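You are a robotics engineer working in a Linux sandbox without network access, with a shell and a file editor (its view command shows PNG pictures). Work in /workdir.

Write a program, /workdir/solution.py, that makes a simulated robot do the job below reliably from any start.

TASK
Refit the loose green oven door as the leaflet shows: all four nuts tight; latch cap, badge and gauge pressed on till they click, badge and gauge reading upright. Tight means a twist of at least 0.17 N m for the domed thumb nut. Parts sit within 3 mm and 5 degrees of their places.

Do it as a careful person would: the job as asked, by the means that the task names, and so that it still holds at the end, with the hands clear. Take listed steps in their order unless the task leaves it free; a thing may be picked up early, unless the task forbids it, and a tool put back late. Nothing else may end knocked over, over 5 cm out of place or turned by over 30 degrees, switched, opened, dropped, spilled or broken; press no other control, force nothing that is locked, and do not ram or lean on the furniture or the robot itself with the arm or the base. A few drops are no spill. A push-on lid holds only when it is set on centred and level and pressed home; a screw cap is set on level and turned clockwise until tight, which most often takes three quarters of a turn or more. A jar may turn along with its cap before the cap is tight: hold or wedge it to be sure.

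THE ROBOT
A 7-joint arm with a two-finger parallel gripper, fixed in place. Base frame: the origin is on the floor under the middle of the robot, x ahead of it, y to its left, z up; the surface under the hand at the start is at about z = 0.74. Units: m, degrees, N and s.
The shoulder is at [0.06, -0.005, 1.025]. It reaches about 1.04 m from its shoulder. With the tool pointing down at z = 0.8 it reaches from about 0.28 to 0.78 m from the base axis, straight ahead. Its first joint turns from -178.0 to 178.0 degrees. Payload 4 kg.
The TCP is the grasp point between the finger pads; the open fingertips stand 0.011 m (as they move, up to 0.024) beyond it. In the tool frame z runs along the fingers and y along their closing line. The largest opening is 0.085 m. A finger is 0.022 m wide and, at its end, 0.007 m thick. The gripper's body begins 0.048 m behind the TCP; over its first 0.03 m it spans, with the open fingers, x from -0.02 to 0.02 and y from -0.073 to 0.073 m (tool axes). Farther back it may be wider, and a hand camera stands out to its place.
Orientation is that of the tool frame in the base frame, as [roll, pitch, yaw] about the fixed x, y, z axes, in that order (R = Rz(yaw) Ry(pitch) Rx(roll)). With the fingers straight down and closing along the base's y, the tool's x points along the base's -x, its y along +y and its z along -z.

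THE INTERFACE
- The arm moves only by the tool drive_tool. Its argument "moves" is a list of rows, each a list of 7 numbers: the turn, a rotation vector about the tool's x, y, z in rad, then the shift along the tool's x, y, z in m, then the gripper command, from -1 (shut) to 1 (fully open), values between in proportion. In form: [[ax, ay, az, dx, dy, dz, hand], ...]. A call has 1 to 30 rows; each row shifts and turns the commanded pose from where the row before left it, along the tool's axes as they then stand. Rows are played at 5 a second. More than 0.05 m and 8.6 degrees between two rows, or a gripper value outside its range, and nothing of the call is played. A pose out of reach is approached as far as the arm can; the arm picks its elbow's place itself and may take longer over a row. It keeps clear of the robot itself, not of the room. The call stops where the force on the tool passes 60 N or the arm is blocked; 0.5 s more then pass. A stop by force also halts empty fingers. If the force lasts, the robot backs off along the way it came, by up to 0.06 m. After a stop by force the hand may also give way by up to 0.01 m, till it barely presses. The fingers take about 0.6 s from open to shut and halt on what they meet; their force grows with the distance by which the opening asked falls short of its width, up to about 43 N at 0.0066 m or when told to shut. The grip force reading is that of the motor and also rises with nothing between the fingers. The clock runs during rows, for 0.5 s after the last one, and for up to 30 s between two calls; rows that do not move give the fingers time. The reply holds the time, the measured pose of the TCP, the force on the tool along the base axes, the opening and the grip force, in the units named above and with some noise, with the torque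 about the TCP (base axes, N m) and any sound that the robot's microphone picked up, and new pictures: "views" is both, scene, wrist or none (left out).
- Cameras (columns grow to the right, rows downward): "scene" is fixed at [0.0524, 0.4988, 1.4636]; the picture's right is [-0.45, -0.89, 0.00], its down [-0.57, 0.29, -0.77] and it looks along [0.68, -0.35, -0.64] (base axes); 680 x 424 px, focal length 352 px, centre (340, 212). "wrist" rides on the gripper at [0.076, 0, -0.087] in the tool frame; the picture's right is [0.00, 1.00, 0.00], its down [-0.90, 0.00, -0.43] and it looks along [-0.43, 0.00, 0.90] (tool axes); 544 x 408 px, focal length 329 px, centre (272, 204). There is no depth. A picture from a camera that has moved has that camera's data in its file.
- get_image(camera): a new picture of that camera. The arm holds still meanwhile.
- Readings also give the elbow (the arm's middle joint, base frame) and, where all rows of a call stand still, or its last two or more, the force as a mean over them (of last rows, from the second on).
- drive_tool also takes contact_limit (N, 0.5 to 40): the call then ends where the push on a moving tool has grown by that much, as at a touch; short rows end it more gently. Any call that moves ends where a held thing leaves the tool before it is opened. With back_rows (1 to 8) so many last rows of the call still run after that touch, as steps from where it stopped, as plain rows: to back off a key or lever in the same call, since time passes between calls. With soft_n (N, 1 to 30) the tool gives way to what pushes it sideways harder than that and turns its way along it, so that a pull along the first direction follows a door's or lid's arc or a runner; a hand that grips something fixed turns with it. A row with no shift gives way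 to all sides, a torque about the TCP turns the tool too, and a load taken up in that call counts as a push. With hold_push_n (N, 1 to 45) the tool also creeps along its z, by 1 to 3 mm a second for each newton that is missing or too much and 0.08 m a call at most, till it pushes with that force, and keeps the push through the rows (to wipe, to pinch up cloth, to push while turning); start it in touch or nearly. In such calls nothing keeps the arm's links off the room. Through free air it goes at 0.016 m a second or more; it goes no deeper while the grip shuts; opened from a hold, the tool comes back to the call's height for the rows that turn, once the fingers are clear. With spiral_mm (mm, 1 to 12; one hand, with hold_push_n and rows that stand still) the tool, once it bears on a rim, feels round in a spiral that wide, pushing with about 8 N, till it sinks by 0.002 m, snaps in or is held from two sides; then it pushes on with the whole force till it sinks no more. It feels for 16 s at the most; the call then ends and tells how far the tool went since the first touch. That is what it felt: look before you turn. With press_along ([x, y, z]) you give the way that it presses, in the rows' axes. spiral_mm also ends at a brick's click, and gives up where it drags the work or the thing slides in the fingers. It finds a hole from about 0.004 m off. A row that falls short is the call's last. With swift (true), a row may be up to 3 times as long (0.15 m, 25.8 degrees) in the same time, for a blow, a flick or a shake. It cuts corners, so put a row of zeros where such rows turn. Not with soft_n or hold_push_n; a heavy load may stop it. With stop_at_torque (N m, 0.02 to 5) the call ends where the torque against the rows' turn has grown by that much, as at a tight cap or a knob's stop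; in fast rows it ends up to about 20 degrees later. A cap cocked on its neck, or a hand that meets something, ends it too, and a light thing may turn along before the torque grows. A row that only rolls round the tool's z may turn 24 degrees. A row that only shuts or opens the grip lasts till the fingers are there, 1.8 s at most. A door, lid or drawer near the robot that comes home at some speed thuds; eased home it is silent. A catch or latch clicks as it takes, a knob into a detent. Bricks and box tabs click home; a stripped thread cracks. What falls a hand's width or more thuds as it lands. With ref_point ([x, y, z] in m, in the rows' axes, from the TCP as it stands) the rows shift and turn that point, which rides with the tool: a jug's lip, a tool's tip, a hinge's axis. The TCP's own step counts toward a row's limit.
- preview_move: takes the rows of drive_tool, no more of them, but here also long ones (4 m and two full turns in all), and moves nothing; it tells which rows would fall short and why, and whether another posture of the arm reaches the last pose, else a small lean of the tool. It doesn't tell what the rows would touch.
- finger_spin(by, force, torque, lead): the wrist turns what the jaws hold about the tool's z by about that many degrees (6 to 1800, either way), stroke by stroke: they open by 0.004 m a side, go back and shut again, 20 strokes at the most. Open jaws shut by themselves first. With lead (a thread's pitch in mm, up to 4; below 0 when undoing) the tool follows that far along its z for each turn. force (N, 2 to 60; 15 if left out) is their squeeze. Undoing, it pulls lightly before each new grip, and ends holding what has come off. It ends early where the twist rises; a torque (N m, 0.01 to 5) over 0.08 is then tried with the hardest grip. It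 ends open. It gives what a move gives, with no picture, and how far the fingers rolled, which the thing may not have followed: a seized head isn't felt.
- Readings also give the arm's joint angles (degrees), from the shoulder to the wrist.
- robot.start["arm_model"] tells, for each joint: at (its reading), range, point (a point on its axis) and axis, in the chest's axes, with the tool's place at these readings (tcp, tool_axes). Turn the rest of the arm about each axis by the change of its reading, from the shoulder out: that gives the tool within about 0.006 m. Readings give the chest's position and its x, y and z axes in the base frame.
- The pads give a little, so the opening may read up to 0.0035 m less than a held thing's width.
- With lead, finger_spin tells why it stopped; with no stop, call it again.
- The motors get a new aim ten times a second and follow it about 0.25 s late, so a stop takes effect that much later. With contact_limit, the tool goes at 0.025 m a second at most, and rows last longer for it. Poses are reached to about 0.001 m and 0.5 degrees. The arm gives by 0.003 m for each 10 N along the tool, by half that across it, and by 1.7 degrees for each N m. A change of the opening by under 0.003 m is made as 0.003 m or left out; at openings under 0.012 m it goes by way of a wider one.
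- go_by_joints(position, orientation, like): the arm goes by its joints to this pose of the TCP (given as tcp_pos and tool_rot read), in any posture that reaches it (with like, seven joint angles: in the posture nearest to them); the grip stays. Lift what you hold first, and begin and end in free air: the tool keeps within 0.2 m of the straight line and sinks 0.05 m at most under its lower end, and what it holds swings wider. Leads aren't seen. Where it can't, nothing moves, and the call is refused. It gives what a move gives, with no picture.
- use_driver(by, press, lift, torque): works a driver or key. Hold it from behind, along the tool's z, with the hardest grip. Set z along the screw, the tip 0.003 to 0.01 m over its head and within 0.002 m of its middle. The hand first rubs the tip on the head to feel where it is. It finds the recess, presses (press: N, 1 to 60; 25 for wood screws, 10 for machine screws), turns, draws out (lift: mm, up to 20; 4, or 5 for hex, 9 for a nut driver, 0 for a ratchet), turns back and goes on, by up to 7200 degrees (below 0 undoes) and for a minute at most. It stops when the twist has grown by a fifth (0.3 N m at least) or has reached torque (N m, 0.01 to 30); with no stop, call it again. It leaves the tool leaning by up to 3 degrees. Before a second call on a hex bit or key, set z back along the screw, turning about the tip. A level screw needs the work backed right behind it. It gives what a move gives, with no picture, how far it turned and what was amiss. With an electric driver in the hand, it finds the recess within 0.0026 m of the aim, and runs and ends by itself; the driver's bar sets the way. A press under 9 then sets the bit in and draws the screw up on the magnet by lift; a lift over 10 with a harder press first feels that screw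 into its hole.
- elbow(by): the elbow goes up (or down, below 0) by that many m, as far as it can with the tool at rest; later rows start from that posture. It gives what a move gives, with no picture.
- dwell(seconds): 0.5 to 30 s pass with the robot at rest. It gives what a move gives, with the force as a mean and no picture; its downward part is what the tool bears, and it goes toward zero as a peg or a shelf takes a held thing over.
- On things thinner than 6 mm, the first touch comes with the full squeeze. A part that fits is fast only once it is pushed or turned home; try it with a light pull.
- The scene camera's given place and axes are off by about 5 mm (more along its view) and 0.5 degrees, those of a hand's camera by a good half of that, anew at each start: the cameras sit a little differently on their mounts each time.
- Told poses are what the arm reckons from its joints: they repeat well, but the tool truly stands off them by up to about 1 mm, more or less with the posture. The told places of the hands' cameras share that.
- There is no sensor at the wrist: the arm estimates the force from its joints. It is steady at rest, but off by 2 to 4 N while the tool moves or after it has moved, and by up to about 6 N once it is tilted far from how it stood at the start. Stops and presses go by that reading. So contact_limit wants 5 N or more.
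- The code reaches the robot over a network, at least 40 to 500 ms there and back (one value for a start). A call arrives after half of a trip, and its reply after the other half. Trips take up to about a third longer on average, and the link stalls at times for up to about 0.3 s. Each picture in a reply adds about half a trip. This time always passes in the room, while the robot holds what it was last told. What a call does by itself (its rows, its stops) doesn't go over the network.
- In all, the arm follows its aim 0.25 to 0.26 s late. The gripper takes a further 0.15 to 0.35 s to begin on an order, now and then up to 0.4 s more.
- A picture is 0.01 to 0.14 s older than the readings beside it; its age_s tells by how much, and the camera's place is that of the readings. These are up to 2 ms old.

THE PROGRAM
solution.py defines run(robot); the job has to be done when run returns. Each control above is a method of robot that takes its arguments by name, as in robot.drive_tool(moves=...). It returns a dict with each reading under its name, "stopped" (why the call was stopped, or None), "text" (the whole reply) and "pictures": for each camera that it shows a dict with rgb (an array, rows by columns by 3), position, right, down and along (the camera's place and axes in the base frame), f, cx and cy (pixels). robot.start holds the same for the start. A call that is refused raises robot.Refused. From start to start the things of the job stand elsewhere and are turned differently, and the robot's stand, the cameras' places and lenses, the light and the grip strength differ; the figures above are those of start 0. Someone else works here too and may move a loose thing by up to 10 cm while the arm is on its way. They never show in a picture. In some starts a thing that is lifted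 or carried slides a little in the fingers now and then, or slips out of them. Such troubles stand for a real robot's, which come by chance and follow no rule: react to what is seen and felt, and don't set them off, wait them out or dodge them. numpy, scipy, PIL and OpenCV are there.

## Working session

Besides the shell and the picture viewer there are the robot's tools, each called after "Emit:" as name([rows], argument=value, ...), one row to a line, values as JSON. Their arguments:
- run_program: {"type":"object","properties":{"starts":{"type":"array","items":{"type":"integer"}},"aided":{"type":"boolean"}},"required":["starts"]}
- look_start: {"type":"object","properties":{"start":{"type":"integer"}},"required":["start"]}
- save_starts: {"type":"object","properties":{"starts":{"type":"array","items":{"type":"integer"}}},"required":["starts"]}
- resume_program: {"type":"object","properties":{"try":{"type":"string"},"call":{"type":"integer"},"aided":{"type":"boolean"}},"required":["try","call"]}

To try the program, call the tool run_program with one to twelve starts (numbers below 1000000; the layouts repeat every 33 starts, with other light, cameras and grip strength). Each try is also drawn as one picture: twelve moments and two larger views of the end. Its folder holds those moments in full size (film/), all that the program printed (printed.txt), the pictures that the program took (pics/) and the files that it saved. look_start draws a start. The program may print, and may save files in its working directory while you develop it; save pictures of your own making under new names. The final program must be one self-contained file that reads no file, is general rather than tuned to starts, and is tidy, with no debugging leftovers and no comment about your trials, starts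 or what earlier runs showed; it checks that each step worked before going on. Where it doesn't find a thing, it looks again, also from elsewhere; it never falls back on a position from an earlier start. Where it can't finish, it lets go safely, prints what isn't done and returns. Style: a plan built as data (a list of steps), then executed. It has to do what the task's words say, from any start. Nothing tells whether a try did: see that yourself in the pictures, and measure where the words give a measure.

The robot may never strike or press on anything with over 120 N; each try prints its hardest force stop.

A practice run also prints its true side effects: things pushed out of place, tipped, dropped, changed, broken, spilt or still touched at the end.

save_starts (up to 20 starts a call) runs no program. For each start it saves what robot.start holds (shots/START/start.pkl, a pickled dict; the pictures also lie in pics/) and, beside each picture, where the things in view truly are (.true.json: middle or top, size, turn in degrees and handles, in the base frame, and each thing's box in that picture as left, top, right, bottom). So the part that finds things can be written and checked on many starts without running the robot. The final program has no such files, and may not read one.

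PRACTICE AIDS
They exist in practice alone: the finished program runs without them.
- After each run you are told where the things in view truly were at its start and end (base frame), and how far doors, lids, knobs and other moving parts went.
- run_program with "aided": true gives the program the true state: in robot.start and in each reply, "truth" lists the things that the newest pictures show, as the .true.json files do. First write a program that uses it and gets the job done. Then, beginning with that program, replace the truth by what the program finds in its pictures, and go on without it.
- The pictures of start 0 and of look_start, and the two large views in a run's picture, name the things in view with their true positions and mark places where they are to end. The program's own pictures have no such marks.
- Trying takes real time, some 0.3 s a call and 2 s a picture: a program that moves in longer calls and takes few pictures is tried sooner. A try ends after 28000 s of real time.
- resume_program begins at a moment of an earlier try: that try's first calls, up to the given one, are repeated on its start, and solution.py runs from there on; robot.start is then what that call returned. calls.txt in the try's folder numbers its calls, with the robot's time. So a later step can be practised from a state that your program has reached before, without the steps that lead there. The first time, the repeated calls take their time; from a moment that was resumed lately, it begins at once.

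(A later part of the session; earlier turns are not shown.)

```bash
cd /workdir/dev; cat src/g_job.py
```

```text
# ---------------------------------------------------------------- the plan

@dataclass(eq=False)
class Step:
    what: str
    kind: Kind
    seat: tuple                 # of the part's underside, in mm along, up and over the door
    rise: float                 # mm over its seat at which the part meets its pins
    rest: float                 # mm over its seat under which it is on them
    finish: str = 'set'         # 'set', 'screw' or 'press'


PLAN = [
    Step('upper hinge strap', STRAP, (154.3, 75, 34), 20, 5.5),
    Step('lower hinge strap', STRAP, (154.3, -75, 34), 20, 5.5),
    Step('nut on the upper strap', NUT, (135, 75, 45), 10, 9, 'screw'),
    Step('nut on the lower strap', NUT, (135, -75, 45), 10, 9, 'screw'),
    Step('latch bush', BUSH, (-95, -60, 34), 24, 6),
    Step('latch bar', LATCH, (-147.2, -60, 42), 16, 6),
    Step('latch cap', CAP, (-95, -60, 50), 8, 6, 'press'),
    Step('outer pillar', PILLAR, (-172, 25, 34), 46, 6),
    Step('inner pillar', PILLAR, (-72, 25, 34), 46, 6),
    Step('handle bar', HANDLE, (-120.8, 25, 60), 20, 6),
    Step('outer nut on the handle', NUT, (-172, 25, 71), 9, 8.2, 'screw'),
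    Step('inner nut on the handle', NUT, (-72, 25, 71), 9, 8.2, 'screw'),
    Step('heat gauge', GAUGE, (25, 70, 34), 5, 4.4, 'press'),
    Step('name badge', BADGE, (25, -85, 34), 5.5, 4.8, 'press')]

# Where the hand's camera looks (mm along and up the door), how it is turned and leant, and from how far.
TOUR = [(0, -90, 0, 18, 400), (-300, 170, 45, 18, 340), (-320, 30, 80, 18, 350), (-270, -110, 110, 18, 340),
        (-100, -40, 110, 15, 240), (-60, -110, 40, 15, 250), (70, 20, -30, 15, 240), (100, -100, -110, 15, 240),
        (270, -110, -110, 18, 340), (320, 30, -80, 18, 350), (300, 170, -45, 18, 340)]
WORKPLACE = (-480, 480, -235, 350)
TIGHT = 0.25                    # N m
THREAD = 1200                   # degrees that a nut takes at the least before it can be tight
ATTEMPTS, SURVEYS = 8, 5        # for each step
GIVE = 0.3 * MM                 # of the arm along the tool, for each newton
CLOSE = [(14, 7), (8, 4), (5, 2.2), (4, 1.4), (3, 1.0)]
SHOWS, READS = 0.27, 0.45       # the matches from which a part counts as seen, and its print as read


# ---------------------------------------------------------------- the job

class Job:
    def __init__(self, robot):
        self.robot, self.arm = robot, Arm(robot)
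        self.mount, self.twists = np.eye(4), itertools.cycle((1.0, 0.88, 0.76))
        self.door = self.bench = self.leaflet = None        # the bench is where the door lay at first
        self.loose, self.doubted, self.fitted, self.bad_grips = [], [], [], []
        self.held = self.grip = self.in_hand = self.lost_at = None
        self.tumbled = set()                                # kinds that may lie fallen over, or on the door
        self.screwed, self.surveys = {step: 0.0 for step in PLAN}, 0

    # ---- what is where

    def seat_of(self, step, door=None):
        return (self.door if door is None else door) @ pose(np.array(step.seat) * MM)

    def parts(self):
        return self.loose + [Part(step.kind, self.seat_of(step)) for step in self.fitted]

    def low_obstacles(self, but):
        return np.vstack([apply(self.door, DOOR_FACE), skin(DOOR[1:], self.door),
                          *[skin(part.kind.shape, part.pose) for part in self.parts() if part is not but]])

    def tall_obstacles(self):
        if self.leaflet is None:
            return np.zeros((0, 3))
        return np.vstack([apply(self.leaflet, LEAFLET_SHEET), apply(self.bench, SURROUNDINGS)])

    def obstacles(self, but):
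        return np.vstack([self.low_obstacles(but), self.tall_obstacles()])

    def blockers(self, T, reach=0.12):
        """The shapes and poses of the other parts near that pose."""
        return [(part.kind.shape, part.pose) for part in self.parts()
                if part is not self.held and MM < norm(part.pose[:3, 3] - T[:3, 3]) < reach]

    def over_door(self, points, margin=0.0):
        return within(self.door, DOOR_BOX + np.multiply(margin, (-1, 1, -1, 1)), points)

    def over_table(self, points):
        return ~np.any([self.over_door(points), within(self.leaflet, LEAFLET_FOOT, points),
                        ~within(self.bench, WORKPLACE, points),
                        *[within(self.bench, np.add(box[:4], (-8, 8, -8, 8)), points) for box in NEIGHBOURS]], axis=0)

    def vacant(self, frame, box):
        """The mm cells of the box, on the table's level or the door's, where a part may lie unknown."""
        floor, taken = grid(frame, box, 1.0, 0), [(part.spine(), part.kind.width + 16) for part in self.parts()]
        if frame[2, 3] < TABLE + 10 * MM:
            free = self.over_table(floor).astype(np.uint8)
        else:
            free = self.over_door(floor).astype(np.uint8)
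            taken += [(apply(self.door, [piece.points.mean(0)]), 24) for piece in DOOR[1:]]
        for spine, width in taken:
            ends = (apply(inv(frame), spine[[0, -1]])[:, :2] / MM - box[::2]).round().astype(int).tolist()
            cv2.line(free, *ends, 0, int(width))
        return free

    def doubts(self, part):
        """How often such a part was looked or reached for there in vain; as one lying otherwise counts half."""
        return sum(((other.kind is part.kind) + (other.kind.upright is part.kind.upright)) / 2
                   for other in self.doubted if part.overlaps(other))

    # ---- getting about

    def way_to(self, goal, level):
        """Poses that lead to goal, with the TCP no lower than level between its ends, clear of what stands tall."""
        arm, tall, load, best = self.arm, self.tall_obstacles(), [], (-np.inf, None)
        if self.held:
            points = skin(self.held.kind.shape, self.in_hand) / MM
            load = [(points[:, 0].min(), points[:, 0].max(), abs(points[:, 1]).max(), -10, points[:, 2].max() + 12)]

        def room(poses):
            return min(clearance(T, arm.opening, max(arm.opening, arm.width), tall, load) for T in poses)

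        enough = min(room([arm.aim, goal]) - 2, 25)
        for up, front in itertools.product((0, 0.05, 0.1), (0.4, 0.1, 0.02)):
            ends = [raised(T, max(level + up - T[2, 3], 0)) for T in (arm.aim, goal)]
            drawn = [pose(-self.bench[:3, 1] * max(apply(inv(self.bench), T[:3, 3])[1] - front, 0)) @ T for T in ends]
            way = [within_reach(T) for T in (ends[0], *drawn, ends[1])] + [goal]
            best = max(best, (room(arm.route(way, 0.025)), way), key=lambda option: option[0])
            if best[0] >= enough:
                break
        return best[1]

    def way_with_part(self, goal):
        """As way_to, but only as high as the held part and the hand need to clear what lies under their way."""
        points, level, ends = self.low_obstacles(self.held), TABLE, (self.arm.aim, goal)
        hang = max(T[2, 3] - min(underside(self.held.kind.shape, T @ self.in_hand), lowest(T, self.arm.width))
                   for T in ends)
        reach = 0.7 * self.held.kind.length + 45 + 100 * max(norm(tilt_and_yaw(T)[0]) for T in ends)
        for _ in range(3):
            way = self.way_to(goal, level + 14 * MM + hang)
            track = np.vstack([np.linspace(a[:2, 3], b[:2, 3], 25) for a, b in zip([self.arm.aim] + way, way)])
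            level = points[cKDTree(track).query(points[:, :2])[0] < reach * MM, 2].max(initial=level)
        return way

    def travel(self, goal, level=None, **options):
        """Goes to goal no lower than level or, with none given, carries the held part there."""
        arm = self.arm
        for _ in range(2):
            if arm.cramped or arm.flipped() and not self.held:
                arm.straighten()
            if not self.held:
                arm.lift_elbow()
            arm.go(*(self.way_with_part(goal) if level is None else self.way_to(goal, level)), **options)
            if self.held or not arm.flipped():
                return

    def look(self, goal, level=None):
        self.travel(goal, level, rest=1, views='wrist')
        return View(self.arm.reply['pictures']['wrist'], self.mount, self.arm.at, self.arm.width)

    # ---- finding the door and the parts

    def find_door(self):
        """A first guess from the fixed camera; the arm moves aside if it is in the way."""
        picture = self.robot.start['pictures']['scene']
        for aside in (50, -50, 0):
            self.bench, match = spot_door([View(picture)], (0.35, 0.05), 850, 8)
            if match > 0.55:
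                self.arm.unwind(bearing(downward(self.bench[:3, 3], 0)))
                return
            self.arm.unwind(aside)
            picture = self.robot.get_image(camera='scene')['pictures']['scene']
        raise Trouble('the door is not to be seen')

    def tour(self):
        """Looks the workplace over and fixes the door; the first time also the camera's mount and the leaflet."""
        arm = self.arm
        for _ in range(3):
            arm.opening, views, twist = arm.opening if self.held else OPEN, [], next(self.twists)
            for u, v, yaw, lean, distance in TOUR:
                target = apply(self.bench, (u * MM, v * MM, 0.02))
                goal = vantage(target, heading(self.bench) + 90 + yaw * twist, lean, distance * MM)
                views.append(self.look(goal, TABLE if views else TABLE + 0.2))
            door, mount, match = calibrate(views, spot_door(views, self.bench[:3, 3], 400, 4)[0])
            if match > 0.25:
                if self.door is None:
                    self.bench, self.mount, self.leaflet = door, mount, spot_leaflet(views, door)
                self.door = door
                return views
        raise Trouble('the door does not show clearly')

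    def find(self, wanted, views, box, strict):
        """Adds the likeliest place in the box for each wanted kind to the loose parts; faint kinds come last."""
        for faint in (False, True):
            kinds = [kind for kind in KINDS if kind.upright in wanted and (kind.upright in (NUT, LID)) == faint]
            tumbled, found = [kind for kind in kinds if kind.upright in self.tumbled], []
            for level, these in ((0, [kind for kind in kinds if kind in tumbled or not kind.fallen]), (DOOR_TOP, tumbled)):
                frame = raised(self.bench, level * MM)
                if these:
                    found += sightings(these, views, frame, box, self.vacant(frame, box), [(DOOR[:1], self.door)])
            found = [part for part in found if part.on_door or not self.over_door(part.spine(), part.kind.width / 2 - 6).any()]
            for part in sorted(found, key=lambda part: 0.2 * self.doubts(part) + 0.1 * part.kind.fallen - part.score):
                least = {NUT: 0.5, LID: 0.85}.get(part.kind, 0.58 if part.kind in tumbled else 0.7)
                least += strict * (0.17 + 0.2 * self.doubts(part))
                if part.kind.upright in wanted and part.score > least and not any(map(part.overlaps, self.loose)):
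                    part.tumbled = part.kind in tumbled
                    self.loose.append(part)
                    wanted.remove(part.kind.upright)

    def survey(self):
        """Finds the parts that are still to be fitted."""
        views, wanted = self.tour(), [step.kind for step in PLAN if step not in self.fitted]
        self.loose = [part for part in self.loose if part.on_door]
        for part in self.loose:
            if part.kind.upright in wanted:
                wanted.remove(part.kind.upright)
        self.find([*wanted, LID, LID], views, WORKPLACE, strict=False)

    def search_near(self, kind, place):
        """Looks from three sides for a part that has left that place."""
        u, v, _ = apply(inv(self.bench), place) / MM
        target = apply(self.bench, np.array([np.clip(u, -400, 340), np.clip(v, -170, 190), 10]) * MM)
        facing = bearing(downward(target, 0))
        self.arm.opening = OPEN
        views = [self.look(vantage(target, facing + yaw, 14, 0.33), TABLE + 0.2) for yaw in (-60, 0, 60)]
        box = tuple(np.clip(np.round([u - 190, u + 190, v - 190, v + 190]),
                            np.repeat(WORKPLACE[::2], 2), np.repeat(WORKPLACE[1::2], 2)))
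        self.find([kind], views, box, strict=True)

    def recognise(self, part, views, kinds, yaws):
        """Corrects a lying part's pose and kind by close views; returns how well it shows there (1 is enough)."""
        blockers, options = [(DOOR[:1], self.door), *self.blockers(part.pose)], []

        def merit(one):
            return (one.score + 0.5 * min(hollowness(one.kind.shape, one.pose, views), 0.3)
                    - 0.02 * one.kind.fallen - 0.1 * self.doubts(one))

        def likeliest(kind, starts):
            return max((Part(kind, *fit(outline(kind, T), T, views, CLOSE, blockers=blockers)) for T in starts), key=merit)

        for kind in kinds:
            starts = [part.pose @ pose(yaw=yaw) for yaw in (yaws if kind.length else [0])]
            if kind.upright is NUT:
                starts += [part.pose @ pose(shift) for shift in circle(5 * MM, 0, n=5)]
            one = likeliest(kind, starts)
            if kind.length > 50:                            # its sides match at any shift along them
                other = likeliest(kind, [one.pose @ pose((x * MM, 0, 0), yaw) for x in range(-60, 61, 10) for yaw in yaws])
                one = other if merit(other) > merit(one) + 0.05 else one
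            if kind in PRINTED:
                one.pose, legible = max((read_print(kind, one.pose, view) for view in views), key=lambda read: read[1])
                one.score *= 1.5 if legible > READS else 0.1
            options.append(one)
        best = max(options, key=merit)
        part.kind, part.pose = best.kind, best.pose
        return best.score / (SHOWS * (0.65 if part.kind.upright is NUT else 1) * 0.8 ** min(self.doubts(part), 2))

    def look_round(self, part):
        """Close views of a part from all sides that the hand can get to."""
        middle, obstacles, views = apply(part.pose, (0, 0, 10 * MM)), self.obstacles(part), []
        for yaw in bearing(downward(middle, 0)) + np.array([-120, -40, 40, 120]):
            for distance, lean, more in itertools.product((0.19, 0.25, 0.33), (-8, 8), (0, -25, 25)):
                T = vantage(middle, yaw + more, lean, distance)
                if strain(T) < 15 and clearance(T, OPEN, OPEN, obstacles) > 15:
                    views.append(self.look(T, TABLE + 0.135))
                    break
        return views

    def examine(self, part):
        """Finds out which way up a part lies; tells whether it shows there."""
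        views, kinds = self.look_round(part), [kind for kind in KINDS if kind.upright is part.kind.upright]
        yaws = range(0, 360, 180 if part.kind.upright.length else 30)
        return bool(views) and self.recognise(part, views, kinds, yaws) > 0.75

    # ---- taking a part and putting it down

    def take(self, step):
        """Finds a part for the step and gets it into a grip from which it can be fitted."""
< truncated lines 272-331 >
...ading(part.pose @ inv(before))) / 2 * (not grip.hold.round)
            if not first and norm(part.pose[:3, 3] - before[:3, 3]) < 8 * MM and abs(turn) < 10:
                grip.tool = pose(part.pose[:3, 3], turn) @ pose(-before[:3, 3]) @ grip.tool
                return grip

    def slide(self, part, grip):
        """Bears lightly on the part with the shut fingertips and draws it into the open."""
        arm = self.arm
        shift = plan_slide(part, self.obstacles(part), self.over_door if part.on_door else self.over_table)
        self.bad_grips.append(grip.tool)
        arm.opening = 0
        arm.go(raised(grip.tool, 0.025), rest=4)
        arm.feel(raised(grip.tool, -5 * MM), 3 * MM, 5)
        bearing_on = pose((0, 0, min(grip.tool[2, 3] - 1.5 * MM - arm.at[2, 3], 0))) @ arm.at
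        arm.note(arm.play(arm.route([bearing_on, within_reach(pose(shift) @ bearing_on)], 8 * MM)))
        arm.go(within_reach(raised(arm.aim, 0.04)), step=0.02, rest=1)
        part.pose = pose(shift) @ part.pose
        self.lose(part, part.pose[:3, 3])

    def grasp(self, part, grip):
        """Goes down round the part and shuts the fingers; tells whether they have it."""
        arm, over = self.arm, within_reach(raised(grip.tool, grip.hover))
        self.bad_grips.append(grip.tool)
        arm.opening = grip.opening
        arm.go(over, rest=3)
        arm.play(arm.route([raised(grip.tool, 0.035), grip.tool], 6 * MM) + [grip.tool], contact_limit=10)
        if arm.at[2, 3] - grip.tool[2, 3] > 2.5 * MM:
            arm.go(over)
            self.suspect(part)
            if len(self.bad_grips) % 3 == 0:
                self.lose(part, part.pose[:3, 3])
            return False
        self.shut_on(part, grip)
        if grip.swing and self.holding():
            arm.set_fingers(grip.ajar)
            arm.go(grip.tool @ pose(yaw=grip.swing), rest=1)
            self.shut_on(part, grip)
        if not self.holding():
            self.suspect(part)
            self.doubted.append(part)
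            self.lose(part, part.pose[:3, 3])
            self.let_go()
            return False
        self.bad_grips.clear()
        return True

    def suspect(self, part):
        """Notes that the part may lie otherwise than was thought."""
        part.tumbled = True
        self.tumbled.add(part.kind.upright)

    def shut_on(self, part, grip):
        grip.tool = self.arm.at
        part.pose = grip.squared(part)
        self.arm.set_fingers(0)
        self.held, self.grip, self.in_hand = part, grip, inv(self.arm.at) @ part.pose

    def holding(self):
        return self.held is not None and abs(self.arm.width / MM - self.grip.hold.width) < 2.2

    def ease_off(self):
        arm, push = self.arm, self.arm.reply['force'][2] - 3
        if push > 2:
            arm.note(arm.play([raised(arm.aim, push * GIVE)] * 6))

    def let_go(self):
        """Takes the push off, opens the fingers a little and draws them back and up."""
        arm = self.arm
        self.ease_off()
        arm.set_fingers(min(arm.width + RELEASE, OPEN))
        self.held, back = None, arm.aim @ pose((0, 0, -0.02))
        arm.go(back, within_reach(raised(back, 0.02)), step=0.02, rest=1)

    def resting_places(self, part, obstacles):
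        """Free spots for a part: on the door or, where it has to be looked at again, far from things on the table."""
        spots = apply(self.door, np.array([(u, v, DOOR_TOP) for u in (30, 60, 0) for v in (-18, -35)]) * MM)
        if not part.tumbled:
            return spots
        table = grid(self.bench, np.add(WORKPLACE, (90, -90, 70, -90)), 25, 0).reshape(-1, 3)
        table = table[self.over_table(table)]
        gap, radius = cKDTree(obstacles[:, :2]).query(table[:, :2])[0], norm((table - SHOULDER)[:, :2], axis=1)
        worth = np.minimum(gap, 0.1) - np.maximum(abs(radius - 0.52) - 0.1, 0) - norm(table - self.arm.at[:3, 3], axis=1) / 20
        return np.vstack([table[np.argsort(-worth)[:24:2]], spots])

    def put_down(self):
        """Lays the held part where the hand can take it from straight above; a fallen one is turned up on the way."""
        arm, part, grip = self.arm, self.held, self.grip
        obstacles, stance = self.obstacles(part), grip.tool if grip.laid is None else grip.laid
        middle, points = (0, 0, part.kind.height / 2 * MM), skin(part.kind.shape, self.in_hand)
        foot = np.r_[apply(stance @ self.in_hand, middle)[:2],
                     min(underside(part.kind.shape, stance @ self.in_hand), lowest(stance, arm.width))]
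        options = []
        for spot in self.resting_places(part, obstacles):
            near = obstacles[(obstacles[:, 2] > spot[2] + 3 * MM) & (norm(obstacles - spot, axis=1) < 0.45)]
            tree = cKDTree(near[near[:, 2] < TABLE + 0.1, :2])
            for yaw in range(0, 360, 20):
                tool = pose(spot, yaw) @ pose(-foot) @ stance
                if reachable(tool):
                    room = min(clearance(tool, arm.width, arm.width + RELEASE, near),
                               tree.query(apply(tool, points)[:, :2])[0].min() / MM - 12)
                    cost = strain(tool) + max(22 - room, 0) + 15 * max(4 - room, 0) + 30 * (spot[2] > TABLE + 10 * MM)
                    options.append((cost, yaw, tool, spot[2]))
        if not options:
            raise Trouble('there is no place to lay the part down')
        options.sort(key=lambda option: option[0])
        for _ in range(8):
            _, yaw, tool, ground = options[0]
            if arm.can_follow(self.way_with_part(raised(tool, 12 * MM))):
                break
            options.sort(key=lambda option: option[1] == yaw)
        self.travel(raised(tool, 12 * MM))
        arm.feel(raised(tool, -1.5 * MM), 3 * MM, 6)
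        T = arm.at @ self.in_hand
        yaw = heading(T @ screw(turn=(0, np.pi / 2, 0)) if grip.laid is not None and grip.hold.becomes else T)
        if grip.laid is not None:
            part.kind = grip.hold.becomes or part.kind.upright
        part.pose = pose((*apply(T, middle)[:2], ground), yaw)
        self.let_go()

    # ---- fitting a part

    def check_grip(self, view):
        """Measures where the part is in the fingers: it may have slid along them, or down."""
        kind, T, options = self.held.kind, view.tool @ self.in_hand, []
        square = pose(yaw=0 if kind.length else tilt_and_yaw(view.tool)[1] - heading(T))
        for sunk in (0, 3):
            fits = [fit(kind.shape, T @ square @ pose((slide * MM, 0, -sunk * MM)), [view], CLOSE[1:],
                        np.array([2, 200, 2000, FIXED, FIXED, 1])) for slide in (0, -5, 5, -10, 10)]
            found, match = max(fits, key=lambda one: one[1] - 5 * norm(one[0][:2, 3] - T[:2, 3]))
            found = found @ inv(square) if match > SHOWS else T
            found, legible = read_print(kind, found, view) if kind in PRINTED else (found, 1.0)
            options.append((match + legible - 0.035 * sunk, legible, found))
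        _, legible, found = max(options, key=lambda option: option[0])
        if legible < READS:
            raise Trouble('its print does not show between the fingers')
        self.in_hand = inv(view.tool) @ found

    def sight_door(self, view):
        """The door's pose as the arm reckons it in this posture; None if it is not where it was."""
        blockers = self.blockers(view.tool, 0.3) + [(self.held.kind.shape, view.tool @ self.in_hand)]
        door, match = fit(DOOR, self.door, [view], CLOSE[2:], np.array([25, 25, FIXED, FIXED, FIXED, 8]), blockers)
        return door if match > 0.17 else None

    def seated_tool(self, step, door):
        """The upright tool pose that has the held part on its seat."""
        seat = self.seat_of(step, door)
        yaw = tilt_and_yaw(seat @ inv(self.in_hand))[1] if step.kind.turns_matter else bearing(downward(seat[:3, 3], 0))
        tool = downward((0, 0, 0), yaw)
        return pose(seat[:3, 3] - (tool @ self.in_hand)[:3, 3]) @ tool

    def set_on(self, step):
        """Brings the held part over its pins and down onto them."""
        arm, hover, door, toured = self.arm, (step.rise + 9) * MM, self.door, False

        def gap():
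            return (arm.at[2, 3] - tool[2, 3]) / MM

        for _ in range(3):
            view = self.look(raised(self.seated_tool(step, door), hover))
            if not self.holding():
                raise Trouble('the part has slipped')
            if not step.kind.domed:
                self.check_grip(view)
            door = self.sight_door(view)
            if door is None and not toured:
                self.tour()
                door, toured = self.door, True
                continue
            door = self.door if door is None else door
            tool = self.seated_tool(step, door)
            arm.go(raised(tool, hover - 4 * MM), rest=1)
            arm.clicked = False
            arm.feel(raised(tool, -2 * MM), 3 * MM, 6)
            if gap() > 1.5:
                arm.bear(10, 4)
            if gap() > step.rest - 1.5 and not arm.clicked:
                arm.bear(10, 3, spiral_mm=4)
            aside = norm(arm.at[:2, 3] - tool[:2, 3]) / MM
            if arm.clicked or self.holding() and gap() < step.rest and aside < 6:
                self.loose.remove(self.held)
                self.fitted.append(step)
                if step.kind is NUT and aside > 2:
                    self.let_go()
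                return
            self.ease_off()
            arm.go(raised(arm.aim, hover - gap() * MM))
            if step.kind.domed:
                break
        raise Trouble('it does not go onto its pins')

    def screw_down(self, step):
        """Turns the nut until, at the end of its thread, the twist tells that it is tight."""
        arm, middle = self.arm, apply(self.seat_of(step), (0, 0, 7 * MM + finger_tip(NUT.width * MM)))
        if not self.held:
            tool = downward(middle, bearing(downward(middle, 0)))
            arm.opening = (NUT.width + 14) * MM
            self.travel(raised(tool, 0.03), tool[2, 3] + 0.04, rest=3)
            arm.feel(tool, 5 * MM, 8)
        self.held = None
        for _ in range(4):
            reply = arm.note(self.robot.finger_spin(by=1800, force=15, torque=TIGHT, lead=1.0))
            arm.opening, stopped = arm.width, reply['stopped'] or ''
            self.screwed[step] += abs(reply.get('fingers rolled', 0))
            if 'twist' in stopped and self.screwed[step] > THREAD:
                return
            if arm.width < (NUT.width - 5) * MM:
                break
        if 'twist' not in stopped:
            self.unfit(step)
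        raise Trouble('the nut does not run down and get tight')

    def press_home(self, step):
        """Pushes harder and harder till the part clicks: in the grip first, then with the shut fingertips."""
        arm = self.arm
        for push in (14, 22, 30):
            if self.held and not arm.clicked:
                arm.bear(push, 5)
        if arm.clicked:
            return
        if self.held:
            self.let_go()
        top = apply(self.seat_of(step), (0, 0, step.kind.height * MM + finger_tip(0)))
        tool = downward(top, tilt_and_yaw(arm.aim)[1])
        self.inspect(step)
        self.travel(raised(tool, 0.015), tool[2, 3] + 0.03)
        arm.set_fingers(0)
        arm.feel(raised(tool, -2 * MM), 3 * MM, 6)
        for push in (30, 38, 45):
            if not arm.clicked and arm.at[2, 3] > top[2] - 3.5 * MM:
                arm.bear(push, 6)
        for _ in range(4):
            if not arm.clicked and 35 < arm.reply['force'][2] < 53:
                arm.note(arm.play([raised(arm.aim, -3 * GIVE)] * 3))
        if not arm.clicked:
            self.unfit(step)
            raise Trouble('it does not click')

    def inspect(self, step):
        """Makes sure that a part with edges shows on its seat, with its print upright."""
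        seat, kind = self.seat_of(step), step.kind
        if kind.domed:
            return
        self.arm.opening = OPEN
        for first in (True, False):
            views = ([self.look(within_reach(raised(self.arm.aim, 0.04)), TABLE)] if first
                     else self.look_round(Part(kind, seat)))
            T, match = fit(kind.shape, seat, views, CLOSE[1:], blockers=self.blockers(seat))
            reads = [read_print(kind, T, view) for view in views] if kind in PRINTED else [(T, 1.0)]
            T, legible = max(reads, key=lambda read: read[1], default=(T, 0.0))
            off = inv(seat) @ T
            if match > 0.8 * SHOWS and legible > READS and norm(off[:3, 3]) < 3 * MM and abs(heading(off)) < 5:
                return
        if not self.arm.clicked:
            self.unfit(step, T)
        raise Trouble('it does not show on its seat')

    def unfit(self, step, T=None):
        """Counts the step's part as loose again."""
        self.fitted.remove(step)
        self.screwed[step] = 0.0
        self.loose.append(Part(step.kind, self.seat_of(step) if T is None else T))
        self.suspect(self.loose[-1])

    def carry_out(self, step):
        self.surveys = 0
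        for attempt in range(ATTEMPTS):
            try:
                if attempt:
                    self.free_hand()
                if step not in self.fitted:
                    self.take(step)
                    self.set_on(step)
                if step.finish == 'screw':
                    self.screw_down(step)
                elif step.finish == 'press':
                    self.press_home(step)
                self.let_go()
                self.inspect(step)
                return
            except (Trouble, self.robot.Refused) as trouble:
                print(f'{step.what}: {trouble}')
        raise Trouble(f'gave up on the {step.what}')

    def free_hand(self):
        """After a mishap: lays down what is still held, and draws the hand up."""
        if self.held in self.loose:
            self.suspect(self.held)
            if self.holding():
                return self.put_down()
            self.lose(self.held, (self.arm.at @ self.in_hand)[:3, 3])
        if self.held or self.arm.at[2, 3] < TABLE + 0.12 and not self.arm.cramped:
            self.let_go()

    def withdraw(self):
        self.free_hand()
        if self.arm.cramped:
            self.arm.straighten()
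        self.arm.opening = OPEN
        self.arm.go(within_reach(raised(self.arm.aim, max(TABLE + 0.24 - self.arm.aim[2, 3], 0))))


def run(robot):
    job, todo = Job(robot), list(PLAN)
    try:
        job.find_door()
        job.survey()
        while todo:
            job.carry_out(todo[0])
            todo.pop(0)
    except (Trouble, robot.Refused) as trouble:
        print('Stopped:', trouble)
    try:
        job.withdraw()
    except (Trouble, robot.Refused) as trouble:
        print('The hand could not be drawn clear:', trouble)
    print('Not done: ' + ', '.join(step.what for step in todo) if todo else 'The door is refitted.')
```

```bash
cd /workdir/dev; sed -n 268,336p src/g_job.py; cat src/f_grips.py
```

```text
    # ---- taking a part and putting it down

    def take(self, step):
        """Finds a part for the step and gets it into a grip from which it can be fitted."""
        for _ in range(14):
            if self.lost_at is not None:
                place, self.lost_at = self.lost_at, None
                self.search_near(step.kind, place)
            parts = [part for part in self.loose if part.kind.upright is step.kind]
            missing = len(parts) < sum(other.kind is step.kind and other not in self.fitted for other in PLAN)
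            if missing and self.surveys < (2 if parts else SURVEYS):
                if self.surveys:
                    self.tumbled.add(step.kind)
                self.surveys += 1
                self.survey()
                continue
            if not parts:
                break
            part = max(parts, key=lambda part: (part.tumbled, part.on_door, part.score - 0.2 * self.doubts(part)))
            grip = self.line_up(part, step)
            if not grip:
                self.doubted.append(part)
                self.lose(part, part.pose[:3, 3])
            elif not grip.hold.width:
                self.slide(part, grip)
            elif self.grasp(part, grip):
                if grip.fits:
                    return
                self.put_down()
        raise Trouble(f'no {step.kind.name} is to be had')

    def lose(self, part, place):
        self.loose.remove(part)
        self.lost_at = place

    def choose_grip(self, part, step):
        """A grip on the part or, where none suits a long part, a place to bear on it."""
        setting = self.seat_of(step), self.obstacles(part), self.bad_grips
        for _ in range(5):
            grip = plan_grip(part, HOLDS[part.kind], *setting)
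            if part.kind in TOPS and (not grip or grip.room < 1.5 or len(self.bad_grips) % 3 == 2):
                grip = plan_grip(part, TOPS[part.kind], *setting) or grip
            if not grip or grip.tool[2, 2] < -0.97 or self.arm.can_follow(self.way_to(grip.tool, grip.tool[2, 3] + 0.1)):
                break
            self.bad_grips.append(grip.tool)
        return grip

    def line_up(self, part, step):
        """Chooses a grip and brings the hand over it, with close looks; None where the part is not there."""
        self.arm.opening = OPEN
        if part.tumbled and not self.examine(part):
            return None
        for first in (True, False, False, False):
            grip, before = self.choose_grip(part, step), part.pose
            if not grip:
                return None
            level = TABLE + 0.135 if first else grip.tool[2, 3] + 0.1
            if part.kind.fallen or part.kind.domed and (part.on_door or part.tumbled):
                self.travel(within_reach(raised(grip.tool, grip.hover)), level)
                return grip
            view = self.look(within_reach(raised(grip.tool, 0.1 if first else grip.hover)), level)
            if self.recognise(part, [view], [part.kind], (0, 180) if part.kind is HANDLE else (0,)) < 1:
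                return None
            turn = wrap(2 * heading(part.pose @ inv(before))) / 2 * (not grip.hold.round)
            if not first and norm(part.pose[:3, 3] - before[:3, 3]) < 8 * MM and abs(turn) < 10:
                grip.tool = pose(part.pose[:3, 3], turn) @ pose(-before[:3, 3]) @ grip.tool
                return grip

    def slide(self, part, grip):
# ---------------------------------------------------------------- grips

@dataclass
class Hold:
    """A place to take a part by (mm)."""
    x: float                    # along the part
    width: float
    low: float                  # the fingertips over the part's underside
    cost: float = 0.0
    round: bool = False
    fits: bool = True           # good for fitting the part, not only for moving it
    turn: tuple = None          # of a fallen part, in degrees about its axes, from which it comes to rest upright
    becomes: Kind = None        # or comes to rest this way, to be turned once more


HOLDS = {
    STRAP: [Hold(-4, 22.4, 2), Hold(-16, 22.4, 2, 4), Hold(8, 22.4, 2, 4), Hold(24, 22.4, 2, 4, fits=False),
            Hold(-30, 22.4, 2, 15, fits=False)],
    LATCH: [Hold(38, 13.5, 1.5), Hold(28, 13.5, 1.5, 4), Hold(-20, 13.5, 1.5, 6, fits=False),
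            Hold(4.2, 15.4, 18, 6, round=True, fits=False)],
    HANDLE: [Hold(x, 19.2, 2, abs(x) / 3, fits=abs(x) < 20) for x in (0, -15, 15, -35, 35)],
    BADGE: [Hold(x, 28, 2, abs(x) / 2, fits=abs(x) < 20) for x in (0, -8, 8, -28, 28)],
    NUT: [Hold(0, 24.2, 2, round=True)],
    BUSH: [Hold(0, 21.4, 1.5, round=True)],
    CAP: [Hold(0, 22, 2.5, round=True)],
    PILLAR: [Hold(0, 19.4, 8, round=True)],
    GAUGE: [Hold(0, 44, 7, round=True)],
    LID: [],
    STRAP_ON_LEFT: [Hold(x, 11.3, 17, abs(x) / 4, turn=(50, 0, 0)) for x in (5, -15, 25)],
    STRAP_ON_RIGHT: [Hold(x, 11.3, 17, abs(x) / 4, turn=(-50, 0, 0)) for x in (5, -15, 25)],
    LATCH_ON_LEFT: [Hold(x, 8, 7, turn=(55, 0, 0)) for x in (-20, 28)],
    LATCH_ON_RIGHT: [Hold(x, 8, 7, turn=(-55, 0, 0)) for x in (-20, 28)],
    HANDLE_ON_EDGE: [Hold(x, 10.5, 10, abs(x) / 4, turn=(roll, 0, 0)) for x in (0, -25, 25) for roll in (-50, 50)],
    BADGE_ON_EDGE: [Hold(x, 9.7, 18, abs(x) / 4, turn=(-50, 0, 0)) for x in (0, -20, 20)],
    BADGE_INVERTED: [Hold(36 * end, 28, 1.5, turn=(0, -105 * end, 0)) for end in (1, -1)],
    PILLAR_ON_SIDE: [Hold(3 * end, 19.4, 1.5, turn=(0, -85 * end, 0)) for end in (1, -1)],
    BUSH_ON_SIDE: [Hold(3 * end, 21.4, 1.5, turn=(0, -75 * end, 0)) for end in (1, -1)],
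    NUT_ON_SIDE: [Hold(-1, 24.2, 2, turn=(0, -80, 0))],
    CAP_ON_SIDE: [Hold(0, 22, 2, turn=(0, -80, 0))],
    GAUGE_ON_SIDE: [Hold(0, 44, 12, turn=(0, -65, 0))],
    GAUGE_INVERTED: [Hold(0, 44, 3, round=True, turn=(0, pitch, 0), becomes=GAUGE_ON_SIDE) for pitch in (-90, 90)],
    NUT_INVERTED: [Hold(0, 24.2, 7, round=True, turn=(0, pitch, 0), becomes=NUT_ON_SIDE) for pitch in (-90, 90)],
    CAP_INVERTED: [Hold(0, 22, 5, round=True, turn=(0, pitch, 0), becomes=CAP_ON_SIDE) for pitch in (-90, 90)]}
KINDS = list(HOLDS)

# Places where the shut fingertips can bear on a long part to slide it.
TOPS = {kind: [Hold(x, 0, top, abs(x) / 10, round=True, fits=False) for x in xs] for kind, top, xs in (
    (STRAP, 11.3, (-36, -4, 28)), (LATCH, 8, (-45, -25, 30)), (HANDLE, 10.5, (-30, 0, 30)), (BADGE, 9.7, (-30, 0, 30)))}

# What stands about (mm): the leaflet in its own frame; the model kitchen's walls and units and the room's wall.
LEAFLET_FOOT = (-216, 216, -6, 260)
LEAFLET_SHEET = np.vstack([lattice((-213, 213), (v, v), (2 * v + 8,) * 2, 14) for v in range(-4, 135, 5)]) * MM
NEIGHBOURS = [(406, 560, 132, 151, 204), (436, 560, 88, 104, 140), (441, 560, 73, 160, 27), (474, 540, -180, -35, 76),
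              (-480, 480, 372, 372, 430)]
DOOR_FACE = lattice(DOOR_BOX[:2], DOOR_BOX[2:], (DOOR_TOP, DOOR_TOP), 4.5) * MM
SURROUNDINGS = np.vstack([lattice(box[:2], box[2:4], (5, box[4]), 19) for box in NEIGHBOURS]) * MM


def hand_boxes(width, opening):
    """Boxes (mm: x from, x to, half of y, z from, z to) round the fingers, the hand, its camera and the wrist."""
    y, tip = opening / 2 / MM, finger_tip(width) / MM
    return np.array([(-11, 11, y + 7.5, tip - 38, tip), (-11, 11, y + 14.4, tip - 40, tip - 6),
                     (-13, 13, y + 20, tip - 50, tip - 34), (-20, 20, y + 28, -70, tip - 42),
                     (-38, 38, max(y + 31, 62), -100, -62), (0, 95, 48, -120, -72), (-50, 50, 50, -360, -95)])


def lowest(tool, width):
    """The height of the hand's lowest corner as it lets go of a part that wide, less a margin behind the fingers."""
    boxes, (x, y, z, height) = hand_boxes(width, width + RELEASE) * MM, tool[2]
    corners = (boxes[:, :2] * x).min(1) - boxes[:, 2] * abs(y) + (boxes[:, 3:] * z).min(1)
    return height + min(corners[:4].min(), corners[4:].min() - 14 * MM)


def clearance(tool, width, opening, points, load=()):
    """The least distance (mm) from the points to the hand and to a load's box."""
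    boxes = np.vstack([hand_boxes(width, opening), *load])
    x, y, z = apply(inv(tool), points[norm(points[:, :2] - tool[:2, 3], axis=1) < 0.27]).T[..., None] / MM
    beyond = np.array([np.maximum(boxes[:, 0] - x, x - boxes[:, 1]), abs(y) - boxes[:, 2],
                       np.maximum(boxes[:, 3] - z, z - boxes[:, 4])])
    return (norm(beyond.clip(0), axis=0) + beyond.max(0).clip(None, 0)).min(initial=100.0)


@dataclass
class Grip:
    tool: np.ndarray
    opening: float
    hold: Hold
    fits: bool                  # the part can go from this grip straight onto its seat
    swing: float = 0.0          # a first shut, then this turn and a second shut, bring a domed part to the middle
    laid: np.ndarray = None     # how the tool stands when a fallen part has been turned
    room: float = 0.0           # mm between the hand and the nearest obstacle
    hover: float = 0.04         # the height over the grip at which the open hand is clear of everything

    @property
    def ajar(self):
        return (self.hold.width + 11) * MM

    def squared(self, part):
        """The part's pose once the fingers have shut on it."""
        level = pose(self.tool[:3, 3], tilt_and_yaw(self.tool)[1])
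        spot = inv(level) @ part.pose @ pose((self.hold.x * MM, 0, 0))
        yaw = heading(spot) if self.hold.round else 180 * round(heading(spot) / 180)
        return level @ pose(spot[:3, 3] * (1, 0, 1), yaw) @ pose((-self.hold.x * MM, 0, 0))


def grips(part, holds, seat):
    """All the grips on a lying part that are in reach, each with its cost."""
    stances = [(lean, 0) for lean in (0, *range(-45 if part.kind.fallen else -35, -5, 5), *range(10, 46, 5))]
    stances += [] if part.kind.length else [(0, -6), (0, 6)]
    for hold in holds:
        turns = [(yaw, 0) for yaw in range(0, 360, 15)] if hold.round else [
            (heading(part.pose) + end + skew, skew) for end in (0, 180) for skew in range(-20, 21, 10)]
        for (yaw, skew), (lean, aside), higher in itertools.product(turns, stances, (0, 3)):
            tilt, laid = np.radians(lean), None
            low = hold.low + higher + (11 - 9 * abs(np.sin(2 * tilt))) * abs(np.sin(tilt))
            tool = (downward(apply(part.pose, (hold.x * MM, 0, low * MM)), yaw, lean)
                    @ pose(((aside + 9 * np.sin(2 * tilt)) * MM, 0, -finger_tip(hold.width * MM))))
            if not reachable(tool):
                continue
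            fits = hold.fits and not (lean or aside or skew or higher or hold.turn)
            cost = hold.cost + abs(lean) / 2 + abs(aside) + abs(skew) + 3 * higher + strain(tool)
            if hold.turn:
                axes = pose(yaw=yaw if hold.round else heading(part.pose) + skew)
                turn = axes @ screw(turn=np.radians(hold.turn)) @ inv(axes)
                fall = (underside(part.kind.shape, turn @ part.pose) - lowest(turn @ tool, hold.width * MM)) / MM
                laid = turn @ tool if fall < 12 else None
                cost += 90 if laid is None else 2 * max(fall, 0) + 15 * norm(tilt_and_yaw(laid)[0]) ** 2
            if fits and part.kind.turns_matter:
                seated = seat @ inv(part.pose) @ tool
                fits, cost = reachable(seated), cost + min(strain(seated), 30)
            span = (hold.width + 22 * abs(np.sin(np.radians(skew)))) / np.cos(np.radians(skew))
            if fits and part.kind.domed:
                fits, swing = False, 90 * np.sign(winding(tool) or 1)
                yield cost, Grip(tool, (span + 20) * MM, hold, True, swing)
            for margin, extra in ((18, 0), (11, 8), (6, 20)):
                yield cost + extra + 30 * (not fits), Grip(tool, min((span + margin) * MM, OPEN), hold, fits, laid=laid)


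def plan_grip(part, holds, seat, obstacles, failed):
    """The best grip on a lying part: upright and square if it can be, clear of obstacles, unlike those that failed."""
    obstacles = obstacles[(norm(obstacles[:, :2] - part.pose[:2, 3], axis=1) < 0.25)
                          & (obstacles[:, 2] > part.pose[2, 3] + 3 * MM)]
    tall, least, best = obstacles[obstacles[:, 2] > TABLE + 0.1], np.inf, None
    for cost, grip in sorted(grips(part, holds, seat), key=lambda option: option[0]):
        if cost >= least:
            break
        width = grip.hold.width * MM
        room = min(clearance(grip.tool @ pose(yaw=yaw), width, grip.ajar if yaw else grip.opening, obstacles)
                   for yaw in set(np.linspace(0, grip.swing, 7)))
        if room > -6 and grip.tool[2, 2] > -0.99:
            room = min(room, *[clearance(raised(grip.tool, up * MM), width, grip.opening, obstacles)
                               for up in (12, 24, 36, 50)])
        if room <= -6:
            continue
        headroom = min(clearance(within_reach(raised(grip.tool, up)), OPEN, OPEN, tall) for up in (0, 0.04, 0.1))
        cost += max(14 - room, 0) + 15 * max(2.5 - room, 0) + 3 * max(15 - headroom, 0)
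        cost += 40 * sum(close(grip.tool, tool, 10, 17) for tool in failed)
        if headroom > 2 and cost < least:
            least, best, grip.room = cost, grip, room
    while best and best.hover < 0.1 and clearance(raised(best.tool, best.hover), OPEN, OPEN, obstacles) < 6:
        best.hover += 0.015
    return best


def plan_slide(part, obstacles, free):
    """The shift that takes a lying part into the open and within easy reach."""
    height = obstacles[:, 2] - part.pose[2, 3]
    tree, spine = cKDTree(obstacles[(3 * MM < height) & (height < 60 * MM), :2]), part.spine()

    def worth(shift):
        gaps = [tree.query((spine + shift * t)[:, :2])[0].min() / MM - part.kind.width / 2 for t in np.linspace(0, 1, 13)]
        radius = norm((part.pose[:3, 3] + shift - SHOULDER)[:2]) / MM
        barred = min(gaps) < min(gaps[0] - 1, 9) or not free(spine + shift).all()
        return min(gaps[-1], 35) - max(radius - 700, 360 - radius, 0) / 2 - norm(shift) / MM / 20 - 1000 * barred

    return max(np.vstack([circle(r * MM, 0, n=24) for r in (20, 40, 70, 100, 130)]), key=worth)
```

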